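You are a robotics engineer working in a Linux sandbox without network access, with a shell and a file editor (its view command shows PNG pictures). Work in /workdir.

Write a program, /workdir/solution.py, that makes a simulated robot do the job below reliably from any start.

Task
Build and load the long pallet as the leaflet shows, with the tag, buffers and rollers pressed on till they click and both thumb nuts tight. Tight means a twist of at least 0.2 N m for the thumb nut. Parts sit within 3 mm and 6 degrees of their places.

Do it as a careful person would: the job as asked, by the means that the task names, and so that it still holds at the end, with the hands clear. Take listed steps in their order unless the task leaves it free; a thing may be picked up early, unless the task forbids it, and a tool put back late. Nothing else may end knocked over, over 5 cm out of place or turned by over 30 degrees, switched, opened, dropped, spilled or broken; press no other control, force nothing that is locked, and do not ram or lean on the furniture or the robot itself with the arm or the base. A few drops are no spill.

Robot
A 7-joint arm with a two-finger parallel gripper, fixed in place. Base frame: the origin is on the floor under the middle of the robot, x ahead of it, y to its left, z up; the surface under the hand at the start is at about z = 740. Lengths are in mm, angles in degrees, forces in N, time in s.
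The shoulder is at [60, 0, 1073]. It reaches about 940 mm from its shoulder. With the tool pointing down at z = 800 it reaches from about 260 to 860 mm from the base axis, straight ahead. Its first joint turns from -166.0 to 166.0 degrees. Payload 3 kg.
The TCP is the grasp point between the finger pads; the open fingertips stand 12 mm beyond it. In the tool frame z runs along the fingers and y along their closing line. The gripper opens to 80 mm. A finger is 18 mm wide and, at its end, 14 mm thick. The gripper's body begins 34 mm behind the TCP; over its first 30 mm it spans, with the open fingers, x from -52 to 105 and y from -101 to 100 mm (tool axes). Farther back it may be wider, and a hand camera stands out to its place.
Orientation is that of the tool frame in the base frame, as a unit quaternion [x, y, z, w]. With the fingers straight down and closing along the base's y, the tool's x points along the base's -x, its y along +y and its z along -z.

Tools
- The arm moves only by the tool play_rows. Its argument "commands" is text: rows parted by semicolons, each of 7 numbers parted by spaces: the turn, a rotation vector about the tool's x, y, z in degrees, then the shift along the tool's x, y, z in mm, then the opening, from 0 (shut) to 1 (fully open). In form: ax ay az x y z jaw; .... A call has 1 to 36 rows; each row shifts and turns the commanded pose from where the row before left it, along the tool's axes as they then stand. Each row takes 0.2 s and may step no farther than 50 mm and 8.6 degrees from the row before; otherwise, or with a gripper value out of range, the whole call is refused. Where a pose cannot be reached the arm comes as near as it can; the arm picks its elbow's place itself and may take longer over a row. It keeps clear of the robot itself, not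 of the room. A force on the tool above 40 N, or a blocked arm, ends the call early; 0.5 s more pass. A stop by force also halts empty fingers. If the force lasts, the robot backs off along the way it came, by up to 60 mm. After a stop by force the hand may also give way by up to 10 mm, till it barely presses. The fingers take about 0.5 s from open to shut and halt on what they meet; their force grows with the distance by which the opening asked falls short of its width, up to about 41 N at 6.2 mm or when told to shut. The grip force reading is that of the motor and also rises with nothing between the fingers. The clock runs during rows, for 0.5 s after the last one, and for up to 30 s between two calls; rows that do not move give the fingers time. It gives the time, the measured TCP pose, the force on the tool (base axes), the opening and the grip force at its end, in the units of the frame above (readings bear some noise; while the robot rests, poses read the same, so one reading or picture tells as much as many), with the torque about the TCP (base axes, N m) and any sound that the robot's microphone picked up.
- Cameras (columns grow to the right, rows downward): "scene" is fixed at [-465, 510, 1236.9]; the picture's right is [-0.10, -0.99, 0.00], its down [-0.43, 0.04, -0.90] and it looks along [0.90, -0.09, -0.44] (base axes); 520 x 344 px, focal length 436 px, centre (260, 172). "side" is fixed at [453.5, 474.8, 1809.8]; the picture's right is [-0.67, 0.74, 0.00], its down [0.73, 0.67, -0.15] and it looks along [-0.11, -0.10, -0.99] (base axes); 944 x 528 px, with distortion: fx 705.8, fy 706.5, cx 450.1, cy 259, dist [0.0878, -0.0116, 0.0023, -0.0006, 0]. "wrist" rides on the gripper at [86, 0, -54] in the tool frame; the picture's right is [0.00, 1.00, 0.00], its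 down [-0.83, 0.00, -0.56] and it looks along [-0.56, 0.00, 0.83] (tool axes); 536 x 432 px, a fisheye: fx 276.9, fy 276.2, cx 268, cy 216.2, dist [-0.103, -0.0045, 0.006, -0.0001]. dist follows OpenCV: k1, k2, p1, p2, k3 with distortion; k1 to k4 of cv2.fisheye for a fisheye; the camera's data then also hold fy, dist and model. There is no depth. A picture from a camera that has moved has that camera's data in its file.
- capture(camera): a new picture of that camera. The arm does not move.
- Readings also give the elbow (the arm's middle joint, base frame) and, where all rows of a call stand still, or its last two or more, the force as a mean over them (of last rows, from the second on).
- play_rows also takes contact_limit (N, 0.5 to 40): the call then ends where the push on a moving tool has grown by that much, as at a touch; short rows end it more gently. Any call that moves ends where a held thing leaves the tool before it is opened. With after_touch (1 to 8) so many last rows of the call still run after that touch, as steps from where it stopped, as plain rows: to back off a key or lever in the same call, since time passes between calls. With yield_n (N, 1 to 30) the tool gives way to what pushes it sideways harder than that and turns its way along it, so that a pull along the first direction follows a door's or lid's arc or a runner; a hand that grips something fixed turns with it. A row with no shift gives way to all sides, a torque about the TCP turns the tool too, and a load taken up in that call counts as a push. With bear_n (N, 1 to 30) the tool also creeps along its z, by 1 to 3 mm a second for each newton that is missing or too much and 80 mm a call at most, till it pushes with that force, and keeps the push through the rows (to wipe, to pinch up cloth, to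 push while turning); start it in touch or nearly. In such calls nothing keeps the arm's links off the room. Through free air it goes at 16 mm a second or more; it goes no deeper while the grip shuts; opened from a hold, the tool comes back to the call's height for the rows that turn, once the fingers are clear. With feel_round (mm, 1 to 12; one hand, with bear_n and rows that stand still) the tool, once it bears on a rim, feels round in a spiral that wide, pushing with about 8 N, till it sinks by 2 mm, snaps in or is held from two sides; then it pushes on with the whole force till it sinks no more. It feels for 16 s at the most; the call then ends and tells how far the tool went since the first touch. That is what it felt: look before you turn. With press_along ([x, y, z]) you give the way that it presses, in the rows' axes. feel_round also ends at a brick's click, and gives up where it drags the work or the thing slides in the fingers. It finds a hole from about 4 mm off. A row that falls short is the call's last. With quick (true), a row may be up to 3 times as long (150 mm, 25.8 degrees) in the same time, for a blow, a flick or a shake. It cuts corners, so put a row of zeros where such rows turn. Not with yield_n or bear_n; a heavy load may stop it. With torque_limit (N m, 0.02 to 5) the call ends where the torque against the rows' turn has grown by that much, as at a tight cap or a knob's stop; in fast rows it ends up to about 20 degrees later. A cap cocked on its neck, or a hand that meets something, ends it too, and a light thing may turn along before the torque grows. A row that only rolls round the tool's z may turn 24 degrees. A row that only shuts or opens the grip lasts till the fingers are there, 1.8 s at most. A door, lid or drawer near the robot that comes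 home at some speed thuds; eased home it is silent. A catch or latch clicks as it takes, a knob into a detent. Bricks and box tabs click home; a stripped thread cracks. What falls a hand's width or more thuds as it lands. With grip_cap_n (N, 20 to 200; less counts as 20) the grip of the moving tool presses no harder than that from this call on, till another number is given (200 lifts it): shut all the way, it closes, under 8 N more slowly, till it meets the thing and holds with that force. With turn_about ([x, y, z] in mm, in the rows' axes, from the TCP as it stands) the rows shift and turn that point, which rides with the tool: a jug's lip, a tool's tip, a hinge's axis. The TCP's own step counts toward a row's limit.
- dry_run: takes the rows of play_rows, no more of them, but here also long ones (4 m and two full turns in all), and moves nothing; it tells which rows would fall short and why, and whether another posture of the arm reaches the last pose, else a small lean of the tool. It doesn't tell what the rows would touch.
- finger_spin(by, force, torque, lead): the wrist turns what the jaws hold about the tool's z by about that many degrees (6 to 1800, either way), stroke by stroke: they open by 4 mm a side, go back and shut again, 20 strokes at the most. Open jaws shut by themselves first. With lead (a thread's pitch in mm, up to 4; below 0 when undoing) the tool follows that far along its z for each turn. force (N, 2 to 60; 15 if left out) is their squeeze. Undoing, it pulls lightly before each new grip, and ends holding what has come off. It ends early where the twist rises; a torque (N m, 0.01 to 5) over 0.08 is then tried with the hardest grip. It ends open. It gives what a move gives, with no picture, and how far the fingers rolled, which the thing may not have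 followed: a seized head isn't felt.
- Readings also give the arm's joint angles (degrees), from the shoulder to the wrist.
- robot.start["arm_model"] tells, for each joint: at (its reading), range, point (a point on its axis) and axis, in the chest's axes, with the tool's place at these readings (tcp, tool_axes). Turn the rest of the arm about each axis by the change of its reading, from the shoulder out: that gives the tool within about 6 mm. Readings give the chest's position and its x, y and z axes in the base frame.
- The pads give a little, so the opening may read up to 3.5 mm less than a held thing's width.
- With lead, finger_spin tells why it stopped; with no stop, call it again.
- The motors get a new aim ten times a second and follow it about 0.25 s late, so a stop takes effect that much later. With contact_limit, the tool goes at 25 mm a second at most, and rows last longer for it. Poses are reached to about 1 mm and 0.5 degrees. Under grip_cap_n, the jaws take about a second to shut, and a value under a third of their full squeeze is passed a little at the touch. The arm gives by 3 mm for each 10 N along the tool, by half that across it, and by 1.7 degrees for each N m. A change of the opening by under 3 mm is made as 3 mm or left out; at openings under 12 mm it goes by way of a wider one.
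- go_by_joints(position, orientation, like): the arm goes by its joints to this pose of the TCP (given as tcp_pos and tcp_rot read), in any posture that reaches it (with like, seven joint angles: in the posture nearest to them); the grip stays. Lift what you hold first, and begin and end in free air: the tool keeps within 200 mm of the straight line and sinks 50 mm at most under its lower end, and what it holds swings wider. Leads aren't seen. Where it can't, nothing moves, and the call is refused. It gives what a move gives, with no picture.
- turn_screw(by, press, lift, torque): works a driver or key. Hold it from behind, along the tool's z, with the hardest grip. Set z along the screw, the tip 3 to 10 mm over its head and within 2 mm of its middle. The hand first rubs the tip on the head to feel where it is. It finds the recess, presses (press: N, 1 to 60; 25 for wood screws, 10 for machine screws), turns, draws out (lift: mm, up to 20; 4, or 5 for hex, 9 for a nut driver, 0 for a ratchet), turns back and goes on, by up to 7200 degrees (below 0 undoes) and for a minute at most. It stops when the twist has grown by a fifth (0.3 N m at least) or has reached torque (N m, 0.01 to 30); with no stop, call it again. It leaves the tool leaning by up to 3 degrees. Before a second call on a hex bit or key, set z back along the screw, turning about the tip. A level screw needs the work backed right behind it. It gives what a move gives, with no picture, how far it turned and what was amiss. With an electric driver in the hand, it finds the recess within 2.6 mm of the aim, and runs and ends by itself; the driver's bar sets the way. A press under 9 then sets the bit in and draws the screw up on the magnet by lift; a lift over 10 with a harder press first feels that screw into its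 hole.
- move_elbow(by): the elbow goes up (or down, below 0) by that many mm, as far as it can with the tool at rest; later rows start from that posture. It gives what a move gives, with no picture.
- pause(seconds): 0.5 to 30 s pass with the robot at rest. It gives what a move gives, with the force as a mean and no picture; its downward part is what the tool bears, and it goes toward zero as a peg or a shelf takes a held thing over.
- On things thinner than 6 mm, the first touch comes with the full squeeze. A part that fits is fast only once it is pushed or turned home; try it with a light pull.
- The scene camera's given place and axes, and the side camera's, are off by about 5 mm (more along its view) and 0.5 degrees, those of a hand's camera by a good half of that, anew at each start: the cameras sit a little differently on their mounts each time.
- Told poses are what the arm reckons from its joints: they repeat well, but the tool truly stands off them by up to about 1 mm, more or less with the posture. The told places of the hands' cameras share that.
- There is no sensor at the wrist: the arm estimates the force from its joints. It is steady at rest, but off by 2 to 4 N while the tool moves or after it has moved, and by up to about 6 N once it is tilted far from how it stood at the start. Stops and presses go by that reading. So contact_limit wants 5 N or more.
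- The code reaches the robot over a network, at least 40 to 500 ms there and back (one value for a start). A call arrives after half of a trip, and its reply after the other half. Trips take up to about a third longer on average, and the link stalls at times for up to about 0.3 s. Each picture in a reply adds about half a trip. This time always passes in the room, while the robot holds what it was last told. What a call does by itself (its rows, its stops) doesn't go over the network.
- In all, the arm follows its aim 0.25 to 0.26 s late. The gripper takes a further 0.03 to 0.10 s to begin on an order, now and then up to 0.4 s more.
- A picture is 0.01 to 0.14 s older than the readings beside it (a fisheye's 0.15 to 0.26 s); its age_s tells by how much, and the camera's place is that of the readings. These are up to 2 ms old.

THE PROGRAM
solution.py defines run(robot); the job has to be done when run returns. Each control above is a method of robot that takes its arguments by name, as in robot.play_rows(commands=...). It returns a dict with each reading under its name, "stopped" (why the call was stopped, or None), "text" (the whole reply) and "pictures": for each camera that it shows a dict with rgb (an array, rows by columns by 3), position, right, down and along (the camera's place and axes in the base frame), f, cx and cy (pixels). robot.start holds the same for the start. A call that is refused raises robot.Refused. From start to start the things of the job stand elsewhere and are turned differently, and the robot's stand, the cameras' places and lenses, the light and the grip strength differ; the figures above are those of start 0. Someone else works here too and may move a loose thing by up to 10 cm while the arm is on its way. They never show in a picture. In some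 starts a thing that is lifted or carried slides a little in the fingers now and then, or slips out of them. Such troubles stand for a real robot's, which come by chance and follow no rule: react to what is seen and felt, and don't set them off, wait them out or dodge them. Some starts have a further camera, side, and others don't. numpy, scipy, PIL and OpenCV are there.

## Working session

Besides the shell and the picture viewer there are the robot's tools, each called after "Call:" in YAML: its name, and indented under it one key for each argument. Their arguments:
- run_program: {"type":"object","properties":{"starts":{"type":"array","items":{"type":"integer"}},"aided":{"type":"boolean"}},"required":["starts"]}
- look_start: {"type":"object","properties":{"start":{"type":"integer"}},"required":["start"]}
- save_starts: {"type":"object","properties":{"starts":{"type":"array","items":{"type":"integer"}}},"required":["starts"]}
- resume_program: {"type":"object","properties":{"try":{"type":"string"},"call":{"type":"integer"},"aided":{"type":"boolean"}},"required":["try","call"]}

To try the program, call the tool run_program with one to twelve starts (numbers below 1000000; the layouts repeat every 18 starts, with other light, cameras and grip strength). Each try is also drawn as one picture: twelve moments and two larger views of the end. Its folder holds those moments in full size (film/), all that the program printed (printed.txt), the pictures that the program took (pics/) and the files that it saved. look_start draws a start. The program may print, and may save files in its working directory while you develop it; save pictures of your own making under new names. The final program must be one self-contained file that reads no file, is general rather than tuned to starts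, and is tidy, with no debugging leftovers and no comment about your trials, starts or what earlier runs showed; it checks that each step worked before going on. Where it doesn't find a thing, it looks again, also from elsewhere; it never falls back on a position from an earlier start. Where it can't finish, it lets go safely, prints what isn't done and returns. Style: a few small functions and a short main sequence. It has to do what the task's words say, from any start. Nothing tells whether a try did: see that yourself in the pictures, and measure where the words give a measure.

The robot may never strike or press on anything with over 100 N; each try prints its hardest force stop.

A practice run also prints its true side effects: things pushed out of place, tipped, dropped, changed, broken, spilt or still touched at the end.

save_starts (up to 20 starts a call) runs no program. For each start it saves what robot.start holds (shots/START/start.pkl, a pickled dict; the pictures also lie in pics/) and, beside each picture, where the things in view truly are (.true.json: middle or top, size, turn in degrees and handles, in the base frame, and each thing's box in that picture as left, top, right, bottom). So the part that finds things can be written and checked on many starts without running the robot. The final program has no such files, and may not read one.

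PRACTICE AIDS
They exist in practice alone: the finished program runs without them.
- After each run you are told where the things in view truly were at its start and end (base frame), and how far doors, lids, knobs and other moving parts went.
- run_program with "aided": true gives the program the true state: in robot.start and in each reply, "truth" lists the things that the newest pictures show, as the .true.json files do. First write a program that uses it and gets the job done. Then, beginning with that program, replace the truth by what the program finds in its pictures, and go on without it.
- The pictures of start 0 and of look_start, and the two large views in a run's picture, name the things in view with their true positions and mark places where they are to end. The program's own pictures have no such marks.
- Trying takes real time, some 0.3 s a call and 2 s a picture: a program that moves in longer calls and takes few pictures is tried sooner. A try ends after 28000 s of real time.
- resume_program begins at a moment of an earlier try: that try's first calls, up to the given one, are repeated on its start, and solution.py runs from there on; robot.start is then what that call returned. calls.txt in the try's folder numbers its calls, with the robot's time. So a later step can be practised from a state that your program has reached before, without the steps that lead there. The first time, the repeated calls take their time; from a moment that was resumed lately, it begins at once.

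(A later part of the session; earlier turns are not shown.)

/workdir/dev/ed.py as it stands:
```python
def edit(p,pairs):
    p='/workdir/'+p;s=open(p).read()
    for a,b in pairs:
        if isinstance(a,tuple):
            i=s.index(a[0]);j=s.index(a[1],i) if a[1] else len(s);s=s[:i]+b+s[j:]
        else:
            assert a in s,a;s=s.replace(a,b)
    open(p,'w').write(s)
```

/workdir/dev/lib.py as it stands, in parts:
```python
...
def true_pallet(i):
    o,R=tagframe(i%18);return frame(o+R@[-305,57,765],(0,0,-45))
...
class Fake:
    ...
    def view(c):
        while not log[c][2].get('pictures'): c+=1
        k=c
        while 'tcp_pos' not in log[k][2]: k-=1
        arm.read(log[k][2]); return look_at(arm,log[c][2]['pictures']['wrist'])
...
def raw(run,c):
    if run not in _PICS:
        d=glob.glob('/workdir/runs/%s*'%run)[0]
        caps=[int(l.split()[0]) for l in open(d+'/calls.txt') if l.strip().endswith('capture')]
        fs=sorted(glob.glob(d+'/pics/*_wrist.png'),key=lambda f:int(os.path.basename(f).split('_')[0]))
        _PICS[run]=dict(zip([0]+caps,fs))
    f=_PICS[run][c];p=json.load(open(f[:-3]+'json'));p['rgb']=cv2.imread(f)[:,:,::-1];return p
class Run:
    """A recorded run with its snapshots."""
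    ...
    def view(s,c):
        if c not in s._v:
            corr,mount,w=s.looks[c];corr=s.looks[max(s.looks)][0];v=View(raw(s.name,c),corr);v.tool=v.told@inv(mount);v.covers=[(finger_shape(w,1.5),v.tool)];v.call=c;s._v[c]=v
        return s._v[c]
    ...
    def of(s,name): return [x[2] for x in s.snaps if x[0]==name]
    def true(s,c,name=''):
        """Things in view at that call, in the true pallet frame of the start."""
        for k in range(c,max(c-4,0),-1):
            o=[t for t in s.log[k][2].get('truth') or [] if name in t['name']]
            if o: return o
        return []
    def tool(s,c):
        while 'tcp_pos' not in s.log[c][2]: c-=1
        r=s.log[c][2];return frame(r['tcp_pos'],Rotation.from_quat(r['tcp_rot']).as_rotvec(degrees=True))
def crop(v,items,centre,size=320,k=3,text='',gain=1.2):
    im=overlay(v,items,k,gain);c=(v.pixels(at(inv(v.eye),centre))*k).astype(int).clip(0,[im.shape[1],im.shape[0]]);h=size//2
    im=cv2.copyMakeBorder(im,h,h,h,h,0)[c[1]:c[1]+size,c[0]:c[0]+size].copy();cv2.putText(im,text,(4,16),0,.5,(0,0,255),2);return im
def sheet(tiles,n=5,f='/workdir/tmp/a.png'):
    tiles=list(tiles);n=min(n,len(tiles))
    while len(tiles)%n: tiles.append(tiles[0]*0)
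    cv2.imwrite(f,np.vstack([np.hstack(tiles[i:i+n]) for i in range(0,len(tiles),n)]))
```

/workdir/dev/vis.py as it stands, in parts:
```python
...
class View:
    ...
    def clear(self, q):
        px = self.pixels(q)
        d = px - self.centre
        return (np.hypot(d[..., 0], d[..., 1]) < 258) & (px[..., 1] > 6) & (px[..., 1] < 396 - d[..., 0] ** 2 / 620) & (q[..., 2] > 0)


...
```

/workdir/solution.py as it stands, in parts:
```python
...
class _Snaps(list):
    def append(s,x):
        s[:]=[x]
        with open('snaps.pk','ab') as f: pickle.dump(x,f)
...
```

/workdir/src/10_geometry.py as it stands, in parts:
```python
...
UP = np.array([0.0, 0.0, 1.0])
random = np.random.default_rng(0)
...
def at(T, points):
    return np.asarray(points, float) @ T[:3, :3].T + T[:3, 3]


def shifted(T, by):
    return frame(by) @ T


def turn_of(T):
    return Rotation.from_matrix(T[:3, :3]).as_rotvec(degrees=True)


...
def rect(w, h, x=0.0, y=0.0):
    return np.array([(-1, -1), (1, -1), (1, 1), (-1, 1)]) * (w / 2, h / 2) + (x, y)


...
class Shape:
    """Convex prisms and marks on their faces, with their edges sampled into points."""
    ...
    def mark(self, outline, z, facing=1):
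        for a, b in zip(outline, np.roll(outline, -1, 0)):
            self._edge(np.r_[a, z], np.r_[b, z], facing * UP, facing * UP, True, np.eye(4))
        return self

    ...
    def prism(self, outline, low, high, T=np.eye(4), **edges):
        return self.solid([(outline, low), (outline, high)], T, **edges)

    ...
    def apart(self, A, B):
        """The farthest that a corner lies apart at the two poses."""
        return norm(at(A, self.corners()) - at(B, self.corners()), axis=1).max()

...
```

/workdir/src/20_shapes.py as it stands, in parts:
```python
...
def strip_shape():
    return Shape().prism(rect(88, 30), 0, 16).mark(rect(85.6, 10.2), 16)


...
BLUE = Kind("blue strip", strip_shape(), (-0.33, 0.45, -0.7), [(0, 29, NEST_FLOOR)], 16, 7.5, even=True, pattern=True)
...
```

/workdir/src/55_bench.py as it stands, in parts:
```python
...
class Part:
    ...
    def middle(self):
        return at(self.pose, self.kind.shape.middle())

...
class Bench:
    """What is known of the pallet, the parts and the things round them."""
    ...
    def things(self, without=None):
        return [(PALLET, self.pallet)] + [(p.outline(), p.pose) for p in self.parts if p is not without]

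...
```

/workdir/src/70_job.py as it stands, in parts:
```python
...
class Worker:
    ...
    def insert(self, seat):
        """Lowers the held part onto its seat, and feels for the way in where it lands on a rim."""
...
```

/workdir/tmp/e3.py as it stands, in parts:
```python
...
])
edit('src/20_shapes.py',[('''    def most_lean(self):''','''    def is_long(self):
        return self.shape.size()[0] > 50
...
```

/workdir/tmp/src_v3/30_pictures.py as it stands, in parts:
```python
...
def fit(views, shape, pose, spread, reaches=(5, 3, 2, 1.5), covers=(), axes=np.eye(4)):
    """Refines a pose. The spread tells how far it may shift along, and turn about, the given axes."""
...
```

```bash
cd /workdir && cat dev/lib.py dev/pic.py; tail -12 runs/019_start77/notes.txt | cut -c1-200; ls runs/019_start77 runs/019_start77/film
```

```text
import glob,pickle,json,sys,time,os
exec(compile(''.join(open(f).read() for f in sorted(glob.glob('/workdir/src/*.py'))),'sol','exec'))
from cam import tagframe
np.set_printoptions(suppress=True,linewidth=200,precision=2)
def true_pallet(i):
    o,R=tagframe(i%18);return frame(o+R@[-305,57,765],(0,0,-45))
def truth(i):
    T={}
    for c in ['side','wrist','scene']:
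        for t in json.load(open(f'/workdir/shots/{i%18}/pics/000_{c}.true.json'))['things']: T[(t['name'],tuple(t['centre']))]=t
    return [t for t in T.values() if 'board' not in t['name']]
def overlay(v,items,k=3,gain=1.3):
    im=cv2.resize(cv2.convertScaleAbs(v.rgb[:,:,::-1],alpha=gain),None,fx=k,fy=k,interpolation=cv2.INTER_CUBIC)
    for sh,P in items:
        T=inv(v.eye)@P;e=sh.seen_edges(inv(T)[:3,3]);q=at(T,e[:,:3]);q=q[v.shows(q)]
        for p in v.pixels(q): cv2.circle(im,tuple(int(round(x)) for x in ((p+.5)*k-.5)*8),5,(0,255,0),-1,cv2.LINE_AA,3)
    return im
def look_at(arm,p):
    r=arm.robot; arm.robot=type('R',(),{'capture':lambda s,**k:{'pictures':{'wrist':p}}})()
    v=arm.look(); arm.robot=r; return v
class Fake:
    def __init__(s,log): s.start=log[0][2]; s.log=log; s.i=0
    def __getattr__(s,n):
        def f(**k): s.i+=1; return s.log[s.i][2]
        return f
def replay(run):
    log=pickle.load(open(glob.glob('/workdir/runs/%s*/log.pkl'%run)[0],'rb'))
    arm=Arm(Fake(log));pallet=calibrate(arm,find_pallet(arm))[0]
    def view(c):
        while not log[c][2].get('pictures'): c+=1
        k=c
        while 'tcp_pos' not in log[k][2]: k-=1
        arm.read(log[k][2]); return look_at(arm,log[c][2]['pictures']['wrist'])
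    return pallet,view,arm
def pickles(f):
    out=[]
    with open(f,'rb') as h:
        while True:
            try: out.append(pickle.load(h))
            except Exception: return out
_PICS={}
def raw(run,c):
    if run not in _PICS:
        d=glob.glob('/workdir/runs/%s*'%run)[0]
        caps=[int(l.split()[0]) for l in open(d+'/calls.txt') if l.strip().endswith('capture')]
        fs=sorted(glob.glob(d+'/pics/*_wrist.png'),key=lambda f:int(os.path.basename(f).split('_')[0]))
        _PICS[run]=dict(zip([0]+caps,fs))
    f=_PICS[run][c];p=json.load(open(f[:-3]+'json'));p['rgb']=cv2.imread(f)[:,:,::-1];return p
class Run:
    """A recorded run with its snapshots."""
    def __init__(s,name):
        d=glob.glob('/workdir/runs/%s*'%name)[0];s.name=os.path.basename(d)
        if os.path.exists(d+'/log.pk'): s.log=pickles(d+'/log.pk');S=pickles(d+'/snaps.pk')
        else: s.log=pickle.load(open(d+('/slim.pkl' if os.path.exists(d+'/slim.pkl') else '/log.pkl'),'rb'));S=pickle.load(open(d+'/snaps.pkl','rb'))
        s.start=int(s.name.split('start')[1])
        s.looks={x[1]:x[2:] for x in S if x[0]=='look'};s.snaps=[x for x in S if x[0]!='look'];s._b=None;s._v={}
    def view(s,c):
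        if c not in s._v:
            corr,mount,w=s.looks[c];corr=s.looks[max(s.looks)][0];v=View(raw(s.name,c),corr);v.tool=v.told@inv(mount);v.covers=[(finger_shape(w,1.5),v.tool)];v.call=c;s._v[c]=v
        return s._v[c]
    def part(s,p): return Part(STEPS[p['kind']],p['pose'].copy(),p['in_stand'],p['seat'],tuple(s.view(c) for c in p['views']),p['quality'],p.get('fallen',False))
    def bench(s,d):
        import copy
        if s._b is None:
            f=[x for x in s.snaps if x[0]=='take_stock'][0][2];s._b=Bench(f['pallet'],[s.view(c) for c in f['views']])
        b=copy.copy(s._b);b.pallet=d['pallet'];b.fixtures=list(b.fixtures);b.doubted=[];b.parts=[s.part(p) for p in d['parts']];return b
    def of(s,name): return [x[2] for x in s.snaps if x[0]==name]
    def true(s,c,name=''):
        """Things in view at that call, in the true pallet frame of the start."""
        for k in range(c,max(c-4,0),-1):
            o=[t for t in s.log[k][2].get('truth') or [] if name in t['name']]
            if o: return o
        return []
    def tool(s,c):
        while 'tcp_pos' not in s.log[c][2]: c-=1
        r=s.log[c][2];return frame(r['tcp_pos'],Rotation.from_quat(r['tcp_rot']).as_rotvec(degrees=True))
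def crop(v,items,centre,size=320,k=3,text='',gain=1.2):
    im=overlay(v,items,k,gain);c=(v.pixels(at(inv(v.eye),centre))*k).astype(int).clip(0,[im.shape[1],im.shape[0]]);h=size//2
    im=cv2.copyMakeBorder(im,h,h,h,h,0)[c[1]:c[1]+size,c[0]:c[0]+size].copy();cv2.putText(im,text,(4,16),0,.5,(0,0,255),2);return im
def sheet(tiles,n=5,f='/workdir/tmp/a.png'):
    tiles=list(tiles);n=min(n,len(tiles))
    while len(tiles)%n: tiles.append(tiles[0]*0)
    cv2.imwrite(f,np.vstack([np.hstack(tiles[i:i+n]) for i in range(0,len(tiles),n)]))
import sys,glob,json; sys.path.insert(0,'/workdir/dev')
from lib import *
def tile(run,c,pos,size=300,k=4,gain=1.3):
    v=View(raw(run,c));v.rgb=raw(run,c)['rgb'].astype(np.float32);s=int(run.split('start')[1]);return crop(v,[],at(true_pallet(s),pos),size,k,'%s %d'%(run[-2:],c),gain)
if __name__=='__main__':
    T=[]
    for a in sys.argv[1:]:
        run,cs,pos=a.split(':');T+=[tile(run,int(c),eval(pos)) for c in cs.split(',')]
    sheet(T,4)
 #453 capture
 #454 play 4  t 1213.2 [494.8, 549.7, 835.3] F [-0.1, 0.0, 1.4] w 79.9  
 #455 capture
sits blue strip
 #456 capture
 #457 play 3  t 1216.0 [453.1, 508.7, 835.6] F [1.6, 0.2, 1.3] w 79.9  
 #458 capture
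sits orange strip
 #459 play 4  t 1218.4 [453.2, 508.7, 869.9] F [-0.2, -0.6, 0.7] w 79.9  
recovered
 #460 play 3  t 1219.9 [453.4, 508.4, 950.8] F [0.6, 2.0, 1.0] w 79.9  
MEMORY 233 cpu 92
runs/019_start77:
calls.txt
film
film.png
log.pk
notes.txt
pics
printed.txt
snaps.pk
solution.py

runs/019_start77/film:
00_0s.png
01_41s.png
02_92s.png
03_134s.png
04_189s.png
05_237s.png
06_332s.png
07_415s.png
08_572s.png
09_902s.png
10_1042s.png
11_1220s.png
```

```bash
cd /workdir && cat > tmp/p1.py <<'E'
import sys; sys.path.insert(0,'/workdir/dev')
from lib import *
R=Run('019_start77')
for c in (410,419,425,427,455,458):
    print(c,[(t['name'],t.get('centre'),t.get('size'),t.get('turn')) for t in R.true(c,'strip')])
P=true_pallet(77)
T=[]
for c,pos in ((410,(-323,-177,-13)),(419,(0,29,40)),(425,(0,29,20)),(427,(0,29,20)),(455,(0,29,20)),(458,(0,0,20))):
    v=R.view(c);v.rgb=raw(R.name,c)['rgb'].astype(np.float32)
    T.append(crop(v,[],at(P,pos),480,2 if c<426 else 3,str(c),1.3))
sheet(T,3)
E
python3 tmp/p1.py
```

```text
410 [('terminal strip', [253.0, 559.0, 756.0], [88.0, 30.0, 16.0], None), ('terminal strip', [126.0, 640.0, 755.0], [88.0, 30.0, 16.0], None)]
419 [('terminal strip', [253.0, 559.0, 756.0], [88.0, 30.0, 16.0], None), ('terminal strip', [503.0, 557.0, 805.0], [88.0, 30.0, 16.0], None)]
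425 [('terminal strip', [253.0, 559.0, 756.0], [88.0, 30.0, 16.0], None), ('terminal strip', [501.0, 557.0, 788.0], [88.0, 30.0, 16.0], None)]
427 [('terminal strip', [253.0, 559.0, 756.0], [88.0, 30.0, 16.0], None), ('terminal strip', [501.0, 557.0, 788.0], [88.0, 30.0, 16.0], None)]
455 [('terminal strip', [460.0, 517.0, 785.0], [88.0, 30.0, 16.0], None), ('terminal strip', [501.0, 557.0, 788.0], [88.0, 30.0, 16.0], None)]
458 [('terminal strip', [460.0, 517.0, 785.0], [88.0, 30.0, 16.0], None), ('terminal strip', [501.0, 557.0, 788.0], [88.0, 30.0, 16.0], None)]
```

View /workdir/tmp/a.png

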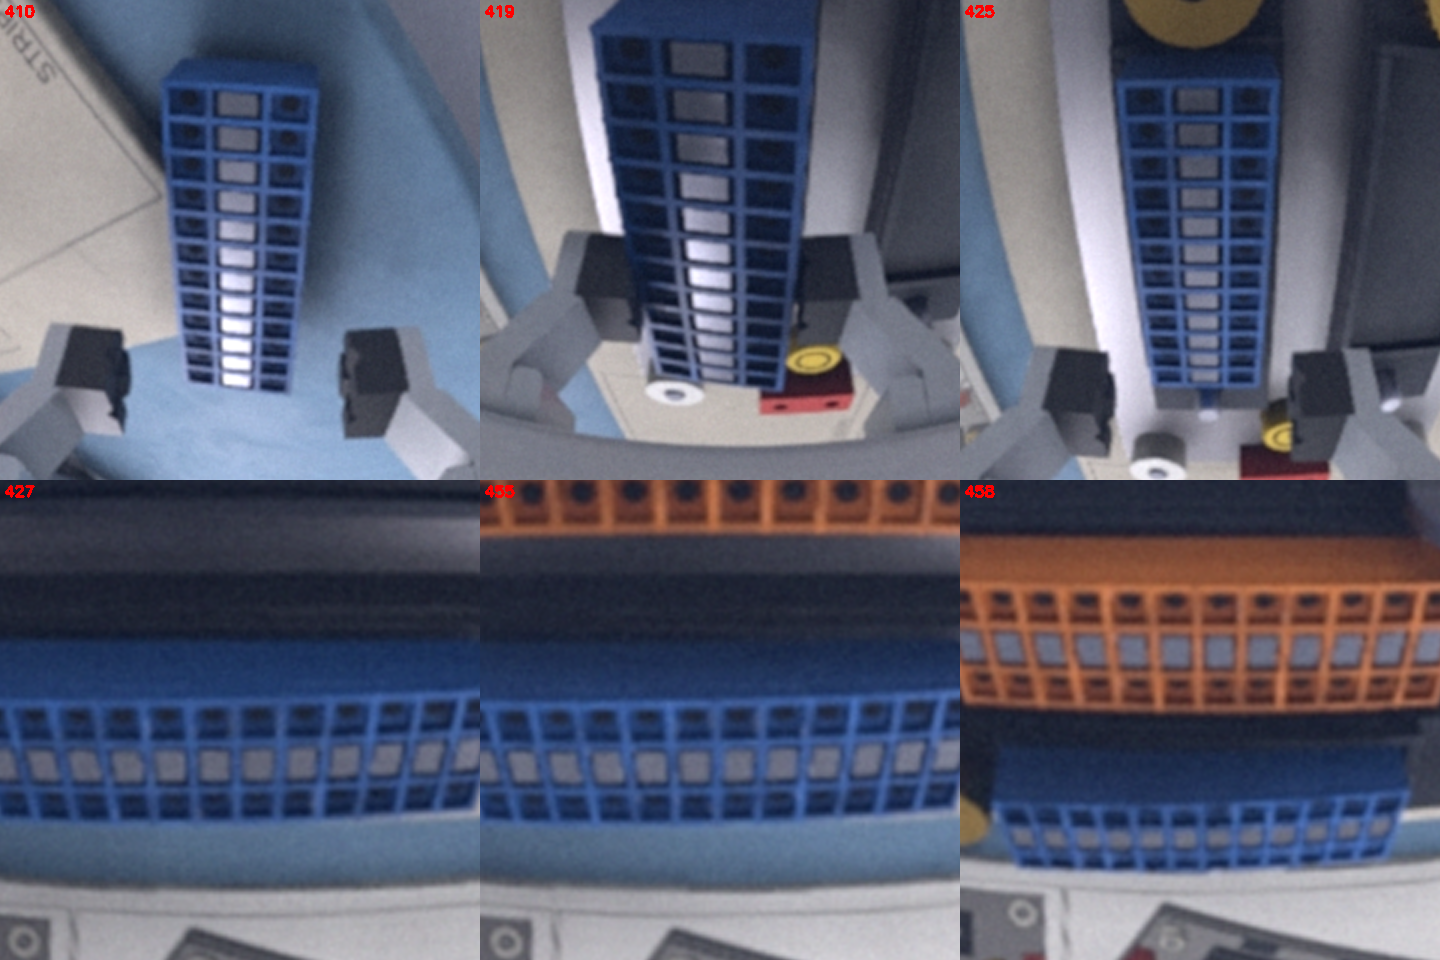

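```bash
cd /workdir && cat dev/snap.py; cat > tmp/p2.py <<'E'
import sys; sys.path.insert(0,'/workdir/dev')
from lib import *
for name in sys.argv[1:]:
    R=Run(name)
    for d in R.of('astray'):
        print(d.keys());break
    break
E
python3 tmp/p2.py 019_start77
```

```text
class _Snaps(list):
    def append(s,x):
        s[:]=[x]
        with open('snaps.pk','ab') as f: pickle.dump(x,f)
SNAPS=_Snaps()
def _p(p): return dict(kind=STEPS.index(p.kind),pose=p.pose.copy(),in_stand=p.in_stand,seat=p.seat,views=[v.call for v in p.views],quality=p.quality,fallen=p.fallen)
_look=Arm.look
def _dlook(self):
    v=_look(self); r=self.robot; v.call=(len(r.log)-1) if 'i' not in vars(r) else r.i
    SNAPS.append(('look',v.call,self.correction,self.mount,self.width)); return v
Arm.look=_dlook
def _wrap(cls,name,info):
    f=getattr(cls,name)
    def g(self,*a,**k):
        b=self if cls is Bench else self.bench
        if not hasattr(b,'white'): return f(self,*a,**k)
        d=dict(pallet=b.pallet.copy(),parts=[_p(p) for p in b.parts],white=b.white,after=SNAPS[-1][1],**info(self,*a))
        SNAPS.append((name,SNAPS[-1][1],d)); return f(self,*a,**k)
    setattr(cls,name,g)
_wrap(Bench,'examine',lambda s,part,view:dict(part=_p(part),view=view.call))
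_wrap(Bench,'take_stock',lambda s,views:dict(views=[v.call for v in views]))
_wrap(Bench,'astray',lambda s,part,views:dict(part=_p(part),index=s.parts.index(part),views=[v.call for v in views]))
_wrap(Bench,'review',lambda s,views:dict(views=[v.call for v in views]))
_ci=lambda s:dict(kind=STEPS.index(s.kind),views=[v.call for v in s.views],first=[v.call for v in s.bench.first_views],first_parts=[_p(p) for p in s.bench.first_parts])
_wrap(Changes,'spots',_ci)
_wrap(Changes,'identify',lambda s,spot,close:dict(spot=spot,close=[v.call for v in close],**_ci(s)))
_wrap(Worker,'choose',lambda s,parts,seat:dict(idx=[s.bench.parts.index(p) for p in parts],seat=seat,now=s.arm.aim.copy(),fixtures=[f[1] for f in s.bench.fixtures[3:]]))
_wrap(Worker,'sight',lambda s,*a:dict(part=_p(s.hold.part),held=s.hold.held.copy()))
_wrap(Worker,'insert',lambda s,seat,*a:dict(part=_p(s.hold.part),held=s.hold.held.copy(),seat=seat))
def snapped(main): return main
dict_keys(['pallet', 'parts', 'white', 'after', 'part', 'index', 'views'])
```

```bash
cd /workdir && cat > tmp/p2.py <<'E'
import sys; sys.path.insert(0,'/workdir/dev')
from lib import *
rows={}
for name in sys.argv[1:]:
    R=Run(name)
    for d in R.of('astray'):
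        b=Bench.__new__(Bench);b.pallet=d['pallet'];b.parts=[R.part({**p,'views':[]}) for p in d['parts']]
        part=b.parts[d['index']];views=[R.view(c) for c in d['views']]
        shape, covers = part.kind.shape, b.things(without=part)
        _, proper = fit(views, shape, part.pose, (0.3, 0.3, 0.7, 1, 1, 0.5), (3, 2, 1.5), covers, b.pallet)
        rises = np.arange(0, part.kind.mouth - at(inv(b.pallet), part.pose[:3, 3])[2] + 3, 4)
        pose, quality = max((fit(views, shape, shifted(part.pose, rise * UP), (1, 1, 3, 10, 10, 2), (7, 5, 3, 2, 1.5),
                                 covers, b.pallet) for rise in rises), key=second)
        m=shape.middle()
        rows.setdefault(part.kind.name[-5:],[]).append('%s #%d proper %.2f free %.2f apart %.1f d %s turn %s'%(name[-2:],d['views'][0],proper,quality,shape.apart(pose,part.pose),(at(inv(b.pallet)@pose,m)-at(inv(b.pallet)@part.pose,m)).round(1),turn_of(inv(part.pose)@pose).round(1)))
    R._v.clear()
for k in rows:
    print(k);print('\n'.join(rows[k]))
E
time python3 tmp/p2.py 019_start{72,76,77,78,81,82,85,86,88} > tmp/p2.txt; awk '/^strip/{p=1} /^(block|b nut|flag|dowel|tag|oller|uffer)/{p=0} p' tmp/p2.txt
```

```text
strip
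72 #600 proper 0.55 free 0.64 apart 1.6 d [0.6 0.8 0.6] turn [1.6 0.2 0.2]
72 #619 proper 0.61 free 0.62 apart 1.9 d [ 0.4  0.5 -0.4] turn [ 1.1 -0.8 -0.8]
72 #625 proper 0.61 free 0.76 apart 1.4 d [ 0.4 -1.1 -0.1] turn [-0.7 -0.2  0.1]
72 #628 proper 0.67 free 0.67 apart 0.8 d [ 0.2 -0.7  0.1] turn [-0.3 -0.   0. ]
76 #615 proper 0.68 free 0.60 apart 2.5 d [ 0.9 -0.6  0.4] turn [-1.7  0.8  1.2]
76 #633 proper 0.71 free 0.71 apart 1.1 d [ 0.2 -0.   0.2] turn [ 0.5 -0.7 -0.4]
76 #639 proper 0.73 free 0.74 apart 1.3 d [ 0.7 -0.6  0.1] turn [-0.7  0.1  0.3]
76 #642 proper 0.74 free 0.74 apart 0.3 d [-0.2 -0.2  0. ] turn [-0.   0.2  0. ]
77 #425 proper 0.49 free 0.58 apart 7.3 d [ 0.8 -1.3  2.8] turn [-5.9 -3.  -0.8]
77 #447 proper 0.63 free 0.58 apart 2.3 d [-0.1  0.1  0.6] turn [-2.2 -0.9 -1.4]
77 #453 proper 0.55 free 0.59 apart 5.0 d [ 0.6 -0.7  2.1] turn [-1.1 -3.1 -0.7]
77 #456 proper 0.62 free 0.64 apart 1.4 d [-0.1  0.6  0.3] turn [-2.6 -0.2 -0.2]
78 #397 proper 0.66 free 0.60 apart 2.3 d [ 0.3 -1.1 -0.2] turn [-2.4 -1.1  0.1]
78 #414 proper 0.57 free 0.66 apart 2.4 d [ 0.7 -0.4  1.6] turn [-0.9 -0.5 -0.3]
78 #420 proper 0.69 free 0.69 apart 0.7 d [ 0.5  0.2 -0.1] turn [-0.7  0.1  0.2]
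78 #423 proper 0.78 free 0.79 apart 1.2 d [ 0.1  1.1 -0.2] turn [ 0.1  0.1 -0.2]
81 #425 proper 0.77 free 0.78 apart 1.1 d [ 0.8 -0.2 -0.2] turn [-1.2 -0.2 -0.4]
81 #445 proper 0.65 free 0.64 apart 1.2 d [ 0.  -0.5  0.5] turn [1.  0.2 0. ]
81 #451 proper 0.71 free 0.72 apart 1.0 d [ 0.9 -0.1  0.2] turn [-0.4  0.1  0. ]
81 #454 proper 0.57 free 0.71 apart 1.0 d [-0.2 -0.9 -0.1] turn [-0.8 -0.1 -0. ]
82 #454 proper 0.62 free 0.69 apart 1.7 d [ 0.2 -1.3  0.6] turn [-1.3 -0.1  0.1]
82 #473 proper 0.72 free 0.72 apart 0.7 d [-0.1 -0.4  0.4] turn [ 0.4 -0.   0. ]
82 #479 proper 0.74 free 0.76 apart 1.0 d [ 0.1 -0.7  0.3] turn [-0.6 -0.2  0.3]
82 #482 proper 0.68 free 0.67 apart 0.9 d [-0.2 -0.6  0.1] turn [-0.4 -0.4 -0. ]
85 #418 proper 0.71 free 0.72 apart 1.1 d [ 0.2 -0.3 -0.2] turn [-0.8 -0.1 -0.7]
85 #441 proper 0.73 free 0.73 apart 0.9 d [ 0.3 -0.3  0.2] turn [ 0.6 -0.  -0.4]
85 #447 proper 0.74 free 0.75 apart 0.9 d [ 0.3  0.  -0.2] turn [-0.6  0.4 -0.2]
85 #450 proper 0.79 free 0.79 apart 0.5 d [ 0.1 -0.1 -0.2] turn [ 0.1  0.1 -0.3]
86 #545 proper 0.68 free 0.64 apart 2.9 d [ 1.7 -0.4  2.1] turn [-0.9  0.  -0.6]
86 #567 proper 0.75 free 0.75 apart 0.9 d [0.  0.5 0.3] turn [ 0.7  0.2 -0.1]
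86 #573 proper 0.67 free 0.71 apart 1.7 d [ 1.1 -0.4  0.1] turn [-1.2 -0.1 -0.7]
86 #576 proper 0.71 free 0.71 apart 0.9 d [0.1 0.5 0.2] turn [ 0.6 -0.1 -0.2]
88 #396 proper 0.61 free 0.61 apart 2.1 d [0.2 0.9 1. ] turn [-0.5 -1.2 -1.1]
88 #415 proper 0.50 free 0.58 apart 3.7 d [ 1.  -1.   2.3] turn [-3.2  0.4 -0.4]
88 #421 proper 0.60 free 0.63 apart 1.5 d [ 0.4 -1.   0.4] turn [-0.9  0.1  0.2]
88 #424 proper 0.59 free 0.59 apart 1.2 d [-0.   0.2  0.3] turn [ 1.1 -0.1 -0.9]
real	0m19.524s
user	0m19.302s
sys	0m0.232s
```

```bash
cd /workdir && cat > tmp/p3.py <<'E'
import sys; sys.path.insert(0,'/workdir/dev')
from lib import *
def strip2():
    s=Shape().prism(rect(88, 30), 0, 16)
    for x in (np.arange(12)-5.5)*7.2:
        s.mark(rect(6.2,8.3,x),16).mark(rect(6.2,8.3,x,9.6),16).mark(rect(6.2,8.3,x,-9.6),16)
    return s
def strip3():
    s=Shape().prism(rect(88, 30), 0, 16)
    for x in (np.arange(12)-5.5)*7.2:
        s.mark(rect(4.6,6.8,x),16)
    return s
R=Run('019_start77')
print(R.true(419,'strip')[1])
T=[]
for d in R.of('sight')[-2:]:
    v=R.view(d['after']+ (0)) 
    c=min(k for k in R.looks if k>d['after']);v=R.view(c)
    b=Bench.__new__(Bench);b.pallet=d['pallet'];b.parts=[R.part({**p,'views':[]}) for p in d['parts']]
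    exp=v.tool@d['held'];print(c,at(exp,(0,0,8)),[t['centre'] for t in R.true(c,'strip')])
    for sh in (BLUE.shape,strip2(),strip3()):
        near = fit([v], sh, exp, (0.7, 0.3, 0.7, 0.3, 1.5, 0.3), (3, 2, 1.5), b.things(), v.tool)
        far = fit([v], sh, exp, (4, 0.5, 4, 0.5, 10, 0.5), (12, 9, 7, 5, 3, 2, 1.5), b.things(), v.tool)
        free = max((fit([v], sh, shifted(exp,random.normal(0,1.5,3)), (4, 1, 4, 4, 10, 4), (12, 9, 7, 5, 3, 2, 1.5), b.things(), v.tool) for _ in range(10)),key=second)
        for n,(p,q) in (('near',near),('far',far),('free',free)):
            print(n,'%.2f'%q,at(inv(v.tool)@p,(0,0,8))-at(d['held'],(0,0,8)),turn_of(inv(v.tool)@p@inv(d['held'])),'%.1f'%sh.apart(p,exp))
        T.append(crop(v,[(sh,free[0])],at(exp,(0,0,16))*0+at(free[0],(0,0,16)),500,2,str(c),1.5))
sheet(T,3)
E
python3 tmp/p3.py
```

```text
{'name': 'terminal strip', 'centre': [503.0, 557.0, 805.0], 'size': [88.0, 30.0, 16.0], 'yaw': -45.0, 'tilt': 9, 'foot_top_z': [794.0, 816.0]}
419 [502.44 557.15 801.83] [[253.0, 559.0, 756.0], [503.0, 557.0, 805.0]]
near 0.56 [-0.31  0.02 -0.  ] [-0.06  0.13 -0.05] 0.4
far 0.53 [ 0.07 -0.05 -1.09] [ 0.13  1.45 -0.36] 2.3
free 0.54 [ 0.05 -0.22 -1.06] [ 1.51  1.45 -0.27] 2.7
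near 0.31 [-0.4   0.05  0.32] [-0.01  0.31  0.14] 0.7
far 0.41 [ 0.66 -0.6  -1.68] [-0.28  1.9   0.24] 3.3
free 0.51 [ 1.17  0.42 -3.82] [-6.67 -1.14 -0.87] 6.8
near 0.42 [-0.25  0.07  0.11] [-0.01 -0.01 -0.06] 0.3
far 0.37 [ 0.56 -0.63 -1.65] [-0.25  2.1   0.79] 3.4
free 0.63 [ 1.97  0.4  -4.04] [-8.88 -0.65 -0.78] 7.4
439 [460.18 515.16 802.61] [[460.0, 516.0, 802.0], [501.0, 557.0, 788.0]]
near 0.58 [-0.73  0.08  0.57] [ 0.04  0.01 -0.13] 1.0
far 0.59 [-0.84  0.06  0.67] [ 0.07 -0.07 -0.14] 1.1
free 0.59 [-0.85  0.03  0.64] [ 0.47 -0.11 -0.13] 1.2
near 0.49 [-0.86  0.1   0.83] [-0.1   0.08 -0.22] 1.3
far 0.55 [ 1.48 -0.54 -0.86] [-0.29  1.47  0.14] 2.7
free 0.55 [ 1.5  -0.48 -0.89] [-0.86  1.38  0.11] 2.7
near 0.63 [-0.6   0.02  0.82] [-0.04  0.24 -0.04] 1.2
far 0.64 [-0.84  0.02  0.99] [-0.1   0.12 -0.08] 1.4
free 0.65 [-0.79  0.09  0.97] [-0.67  0.15 -0.14] 1.5
```

View /workdir/tmp/a.png

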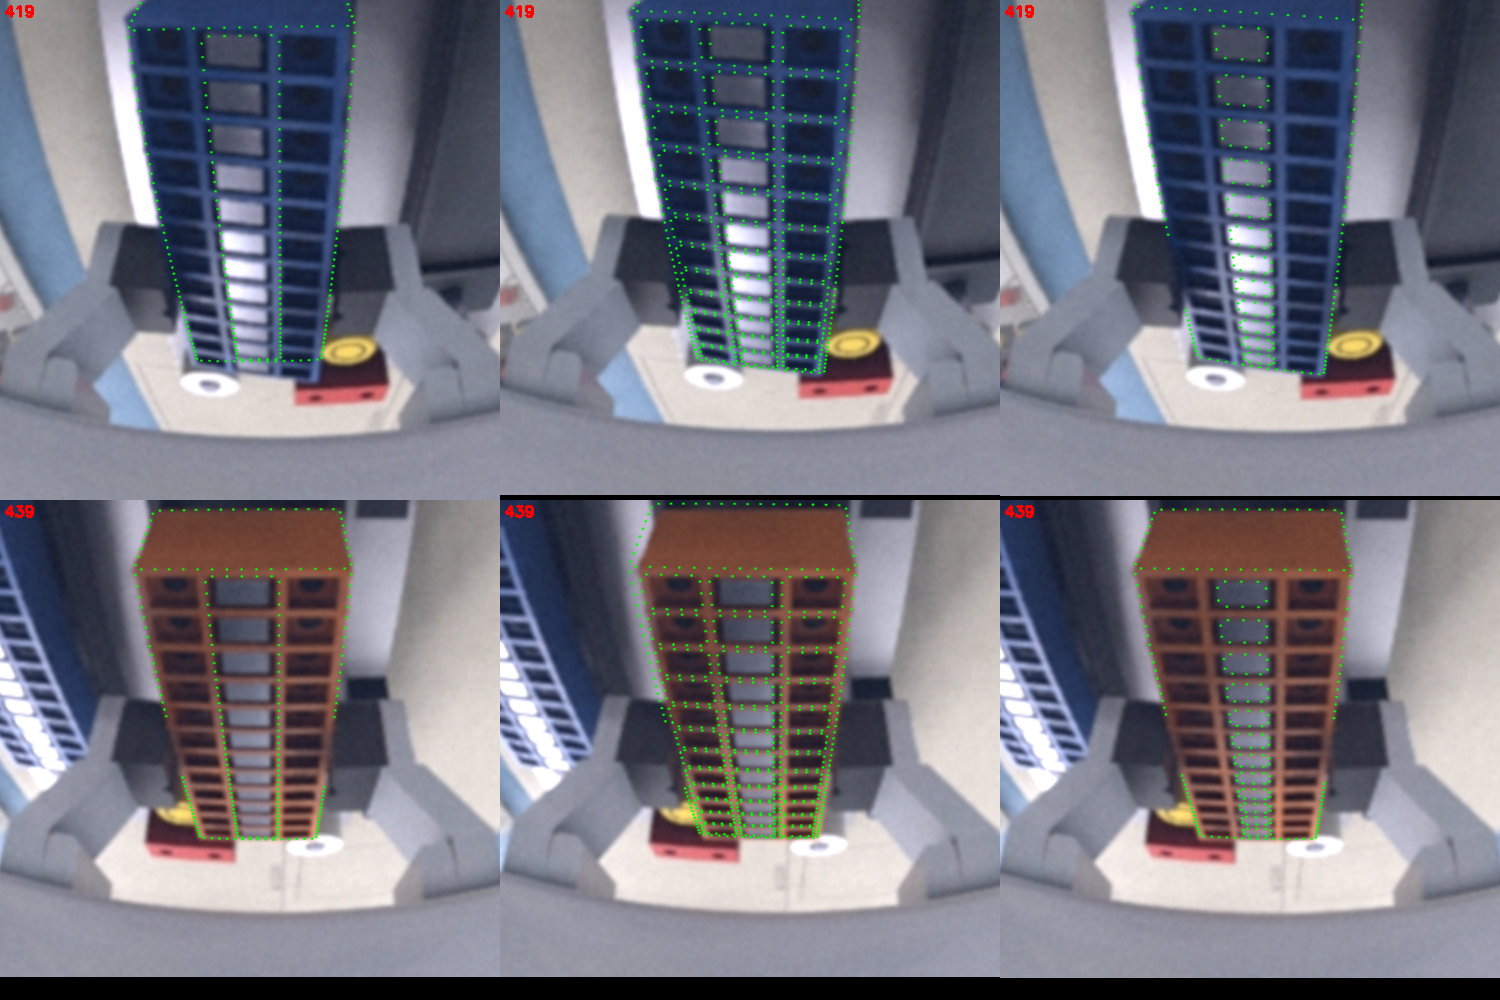

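```bash
cd /workdir && cp -r src tmp/src_v4 && python3 - <<'E'
import sys; sys.path.insert(0,'dev')
from ed import edit
edit('src/20_shapes.py',[('''    return Shape().prism(rect(88, 30), 0, 16).mark(rect(85.6, 10.2), 16)
''','''    s = Shape().prism(rect(88, 30), 0, 16)
    for terminal in np.arange(12) - 5.5:
        s.mark(rect(4.6, 6.8, 7.2 * terminal), 16)
    return s
''')])
E
time python3 tmp/p2.py 019_start{72,76,77,78,81,82,85,86,88} > tmp/p2.txt; awk '/^strip/{p=1} /^(block|b nut|flag|dowel|tag|oller|uffer)/{p=0} p' tmp/p2.txt; cat dev/det2.py
```

```text
strip
72 #600 proper 0.55 free 0.74 apart 1.5 d [ 0.3 -1.  -0.4] turn [-1.  -0.1  0.2]
72 #619 proper 0.73 free 0.73 apart 1.2 d [ 0.5 -0.6  0.6] turn [ 0.6  0.1 -0. ]
72 #625 proper 0.76 free 0.78 apart 1.3 d [ 0.4 -0.8 -0.4] turn [-0.5 -0.2  0.1]
72 #628 proper 0.73 free 0.73 apart 1.0 d [ 0.2 -0.7  0.1] turn [-0.4  0.1  0.1]
76 #615 proper 0.72 free 0.72 apart 1.1 d [ 0.9  0.  -0.2] turn [-1.3 -0.1  0.1]
76 #633 proper 0.79 free 0.78 apart 0.7 d [0.3 0.  0.1] turn [ 0.6 -0.4 -0.2]
76 #639 proper 0.77 free 0.78 apart 1.2 d [ 0.7 -0.5 -0. ] turn [-0.8 -0.   0.3]
76 #642 proper 0.71 free 0.71 apart 0.5 d [ 0.  -0.2 -0. ] turn [0.2 0.5 0.2]
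77 #425 proper 0.55 free 0.67 apart 5.3 d [ 0.9 -0.9  1.9] turn [-1.7 -3.3 -0.8]
77 #447 proper 0.68 free 0.70 apart 1.1 d [-0.1 -0.5  0.5] turn [ 1.  -0.1 -0.2]
77 #453 proper 0.66 free 0.71 apart 4.9 d [ 0.7 -0.3  1.9] turn [-0.7 -3.3 -1. ]
77 #456 proper 0.73 free 0.71 apart 0.9 d [-0.3 -0.   0.2] turn [ 1.3 -0.3 -0.3]
78 #397 proper 0.71 free 0.62 apart 1.8 d [ 0.5 -0.5  0. ] turn [-1.8 -0.7 -0.9]
78 #414 proper 0.63 free 0.76 apart 1.4 d [0.1 1.2 0.1] turn [ 0.1 -0.1 -0.2]
78 #420 proper 0.76 free 0.76 apart 0.8 d [ 0.6  0.  -0.1] turn [-1.1  0.2  0.3]
78 #423 proper 0.76 free 0.76 apart 1.4 d [-0.   1.  -0.2] turn [ 0.4 -0.  -0.3]
81 #425 proper 0.79 free 0.79 apart 1.3 d [ 0.9 -0.2 -0.4] turn [-1.5 -0.1 -0.3]
81 #445 proper 0.73 free 0.73 apart 1.2 d [ 0.1 -0.4  0.6] turn [0.9 0.1 0.1]
81 #451 proper 0.74 free 0.74 apart 0.9 d [ 0.8 -0.2  0.2] turn [-0.5 -0.1 -0.2]
81 #454 proper 0.61 free 0.60 apart 1.1 d [-0.2  0.   0.3] turn [-2.4 -0.1 -0.1]
82 #454 proper 0.62 free 0.65 apart 1.9 d [0.  0.4 1.5] turn [ 0.8 -0.2  0.1]
82 #473 proper 0.71 free 0.71 apart 0.8 d [-0.  -0.4  0.4] turn [ 0.7 -0.1  0. ]
82 #479 proper 0.78 free 0.78 apart 0.9 d [ 0.1 -0.6  0.1] turn [-0.7 -0.3  0.1]
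82 #482 proper 0.76 free 0.75 apart 0.9 d [ 0.  -0.6  0.2] turn [0.2 0.3 0.2]
85 #418 proper 0.80 free 0.80 apart 1.1 d [ 0.3 -0.3 -0.2] turn [-0.8 -0.2 -0.7]
85 #441 proper 0.81 free 0.81 apart 0.9 d [ 0.4 -0.3 -0.1] turn [ 0.7 -0.2 -0.5]
85 #447 proper 0.79 free 0.79 apart 0.8 d [ 0.3 -0.  -0.2] turn [-0.6  0.3 -0.4]
85 #450 proper 0.78 free 0.72 apart 0.8 d [ 0.3 -0.2 -0.2] turn [ 0.1  0.6 -0.1]
86 #545 proper 0.76 free 0.76 apart 1.5 d [ 1.  -0.1 -0.3] turn [-1.  -0.3 -0.7]
86 #567 proper 0.72 free 0.73 apart 1.0 d [0.3 0.6 0.1] turn [ 0.8  0.1 -0.2]
86 #573 proper 0.77 free 0.79 apart 1.6 d [ 1.2 -0.3 -0. ] turn [-1.2  0.  -0.5]
86 #576 proper 0.75 free 0.75 apart 1.0 d [0.1 0.6 0.1] turn [ 1.1 -0.1 -0.2]
88 #396 proper 0.73 free 0.73 apart 1.2 d [ 0.8 -0.3 -0.3] turn [-1.4 -0.1 -0.1]
88 #415 proper 0.75 free 0.76 apart 1.7 d [0.5 0.6 0. ] turn [ 1.7 -0.2 -0.9]
88 #421 proper 0.72 free 0.73 apart 1.3 d [ 0.5 -0.8  0.1] turn [-0.9  0.3  0.3]
88 #424 proper 0.71 free 0.72 apart 1.4 d [0.3 0.2 0.4] turn [ 1.4  0.4 -0.7]
import sys; sys.path.insert(0,'/workdir/dev')
from det import *
def bench_of(run):
    f='/workdir/tmp/%s_parts.pkl'%run
    pallet,V=load(run);b=Bench(pallet,V)
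    if os.path.exists(f):
        b.parts=[Part(STEPS[k],P,s) for k,P,s in pickle.load(open(f,'rb'))]
    else:
        pickle.dump([(STEPS.index(p.kind),p.pose,p.in_stand) for p in b.parts],open(f,'wb'))
    return b,V
if __name__=='__main__':
  for run in RUNS[int(sys.argv[1]):int(sys.argv[2])]:
    f='/workdir/tmp/%s_parts.pkl'%run
    if os.path.exists(f): os.remove(f)
    t0=time.time();b,V=bench_of(run);T=truth(int(run.split('start')[1]));s='%s %.0fs n=%d'%(run[4:],time.time()-t0,len(b.parts))
    for p in b.parts:
        d,t=min(((norm(p.middle()-t['centre']),t) for t in T if p.kind.name.split()[-1] in t['name']),key=lambda x:x[0])
        tt=t['tilt']
        if d>2.5 or abs(p.tilt()-tt)>4 or p.quality<.4: s+=' | %s q%.2f d%.0f tilt %d/%d (%d,%d)'%(p.kind.name,p.quality,d,p.tilt(),tt,*at(inv(b.pallet),p.middle())[:2])
    print(s)
real	0m19.258s
user	0m19.223s
sys	0m0.224s
```

```bash
cd /workdir && awk '/^strip/{p=0} /^(block|b nut|flag|dowel|tag|oller|uffer)/{p=1;print} p&&$8>2.2' tmp/p2.txt; wc -l tmp/p2.txt; python3 - <<'E'
import sys; sys.path.insert(0,'/workdir/dev')
from lib import *
R=Run('019_start77');print(R.true(458,'strip'))
R=Run('019_start72')
for c in (360,362,365,368,372,376,378,380,382,417,448,520): print(c,[(t['centre'],t['tilt']) for t in R.true(c,'nut')])
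E
sed -n '/#359 /,/#383 /p' runs/019_start72/notes.txt | cut -c1-180
```

```text
tag
flag
72 #190 proper 0.59 free 0.51 apart 4.7 d [-0.4 -0.8  4.3] turn [ 0.5 -1.3  0.6]
72 #622 proper 0.59 free 0.61 apart 3.3 d [-0.  -0.9 -1. ] turn [-5.4 -2.3  0.5]
78 #417 proper 0.60 free 0.61 apart 3.3 d [ 0.5 -1.  -0.2] turn [-5.9 -1.6 -0.1]
85 #444 proper 0.52 free 0.61 apart 3.8 d [ 0.1 -1.9  0.2] turn [-5.2 -1.1 -0.2]
88 #192 proper 0.60 free 0.52 apart 3.9 d [ 0.2 -1.7  0.7] turn [-5.3  1.5  1.5]
dowel
77 #209 proper 0.49 free 0.55 apart 3.4 d [-0.7 -0.2  2.7] turn [ 4.6 -0.5  0.1]
78 #200 proper 0.62 free 0.67 apart 2.7 d [-0.2  0.5  1.6] turn [4.9 0.8 0.1]
81 #236 proper 0.72 free 0.70 apart 2.3 d [-0.1 -0.3  2.1] turn [ 1.5  0.4 -0. ]
block
b nut
72 #377 proper 0.17 free 0.23 apart 6.2 d [-2.   1.7  4.9] turn [ 2.1 -2.2  0. ]
oller
76 #129 proper 0.80 free 0.84 apart 3.0 d [-0.4 -0.3  2.8] turn [ 0.7  0.2 -0. ]
82 #178 proper 0.82 free 0.85 apart 2.4 d [-0.3 -0.1  2.3] turn [ 0.6  0.2 -0. ]
147 tmp/p2.txt
[{'name': 'terminal strip', 'centre': [460.0, 517.0, 785.0], 'size': [88.0, 30.0, 16.0], 'yaw': -45.0, 'tilt': 0, 'foot_top_z': [777.0, 793.0]}, {'name': 'terminal strip', 'centre': [501.0, 557.0, 788.0], 'size': [88.0, 30.0, 16.0], 'yaw': -46.0, 'tilt': 3, 'foot_top_z': [777.0, 798.0]}]
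360 [([631.0, 293.0, 756.0], 180), ([475.0, 443.0, 785.0], 0)]
362 [([631.0, 293.0, 756.0], 180), ([475.0, 443.0, 785.0], 0)]
365 [([631.0, 293.0, 756.0], 180), ([475.0, 443.0, 785.0], 0)]
368 [([631.0, 293.0, 756.0], 180), ([475.0, 443.0, 785.0], 0)]
372 [([433.0, 401.0, 807.0], 180), ([475.0, 443.0, 785.0], 0)]
376 [([433.0, 402.0, 785.0], 180), ([475.0, 443.0, 785.0], 0)]
378 [([433.0, 402.0, 785.0], 180), ([475.0, 443.0, 785.0], 0)]
380 [([433.0, 402.0, 785.0], 180), ([475.0, 443.0, 785.0], 0)]
382 [([433.0, 402.0, 785.0], 180), ([475.0, 443.0, 785.0], 0)]
417 [([433.0, 402.0, 785.0], 180), ([475.0, 443.0, 785.0], 0)]
448 [([433.0, 403.0, 785.0], 180), ([475.0, 443.0, 785.0], 0)]
520 [([397.0, 309.0, 761.0], 90), ([475.0, 443.0, 785.0], 0)]
 #359 play 4  t 877.6 [632.4, 297.1, 802.2] F [0.3, -0.6, 0.9] w 30.1  
SET DOWN at [280.3  32.3  -9.6]
 #360 dry_ 5  t None None F None w None  {'every row is in reach': ''}
plan thumb nut (62, -29, 20.5) cost 2.6 lean 24 wound 3 open 40 at [280.3  32.3  -9.6] tilt 24
 #361 play 10  t 881.5 [630.5, 289.8, 800.3] F [0.0, 0.9, -0.3] w 40.3  
 #362 capture
examined [-1.39 -4.61  0.4 ] tilt 0
 #363 dry_ 3  t None None F None w None  {'every row is in reach': ''}
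plan thumb nut (62, -29, 20.5) cost 1.0 lean 0 wound 1 open 40 at [282.6  28.   -9.2] tilt 0
 #364 play 5  t 886.2 [630.1, 287.1, 800.4] F [2.2, 0.5, 0.3] w 40.3  
 #365 capture
examined [ 1.49  5.42 -6.1 ] tilt 0
 #366 dry_ 3  t None None F None w None  {'every row is in reach': ''}
plan thumb nut (62, -29, 20.5) cost 1.0 lean 0 wound 1 open 40 at [279.8  32.9 -15.3] tilt 0
 #367 play 2  t 890.4 [631.4, 292.5, 784.4] F [0.2, 0.2, 0.4] w 40.3  
 #368 play 5 contact_limit=8 t 892.3 [631.3, 293.0, 763.5] F [0.2, -0.1, 2.1] w 40.3  
 #369 play 2  t 893.9 [631.2, 292.8, 763.4] F [-1.5, -0.1, 3.1] w 24.6  
 #370 play 15  t 897.9 [432.8, 401.7, 822.4] F [1.4, 0.8, -0.1] w 24.6  
 #371 capture
sight pallet [-0.12 -0.1   0.29]
 #372 play 2  t 900.0 [432.8, 401.4, 814.1] F [0.5, 0.5, 0.3] w 24.6  
 #373 play 2  t 901.3 [433.0, 402.9, 814.1] F [-0.1, 0.4, -0.4] w 24.6  
lined [-0.1  0.3  6.6] lean 0
 #374 play 8 contact_limit=6 t 904.0 [433.2, 403.0, 801.8] F [0.7, 0.2, 1.1] w 24.6  
I thumb nut push6 [-0.2  0.1 -5.7]
 #375 play 2  t 905.6 [433.2, 403.0, 801.9] F [0.6, 0.6, 1.5] w 30.4  
 #376 play 4  t 907.4 [433.4, 402.8, 837.8] F [0.7, -0.3, -0.8] w 30.4  
 #377 capture
 #378 play 7  t 910.4 [426.6, 395.3, 837.5] F [0.1, 0.7, 0.0] w 79.4  
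 #379 capture
ASTRAY thumb nut [-0.18  2.6   4.89] tilt 3
 #380 dry_ 2  t None None F None w None  {'every row is in reach': ''}
plan thumb nut (62, -29, 20.5) cost 1.0 lean 3 wound -49 open 40 at [ 60.  -27.3  33.4] tilt 3
 #381 play 2  t 913.4 [432.6, 406.0, 844.2] F [0.3, -0.5, 0.1] w 39.4  
 #382 capture
examined None
TROUBLE in approach it was not where it had been seen
 #383 play 4  t 915.9 [431.2, 406.2, 880.0] F [0.5, 1.6, -1.8] w 39.4  
```

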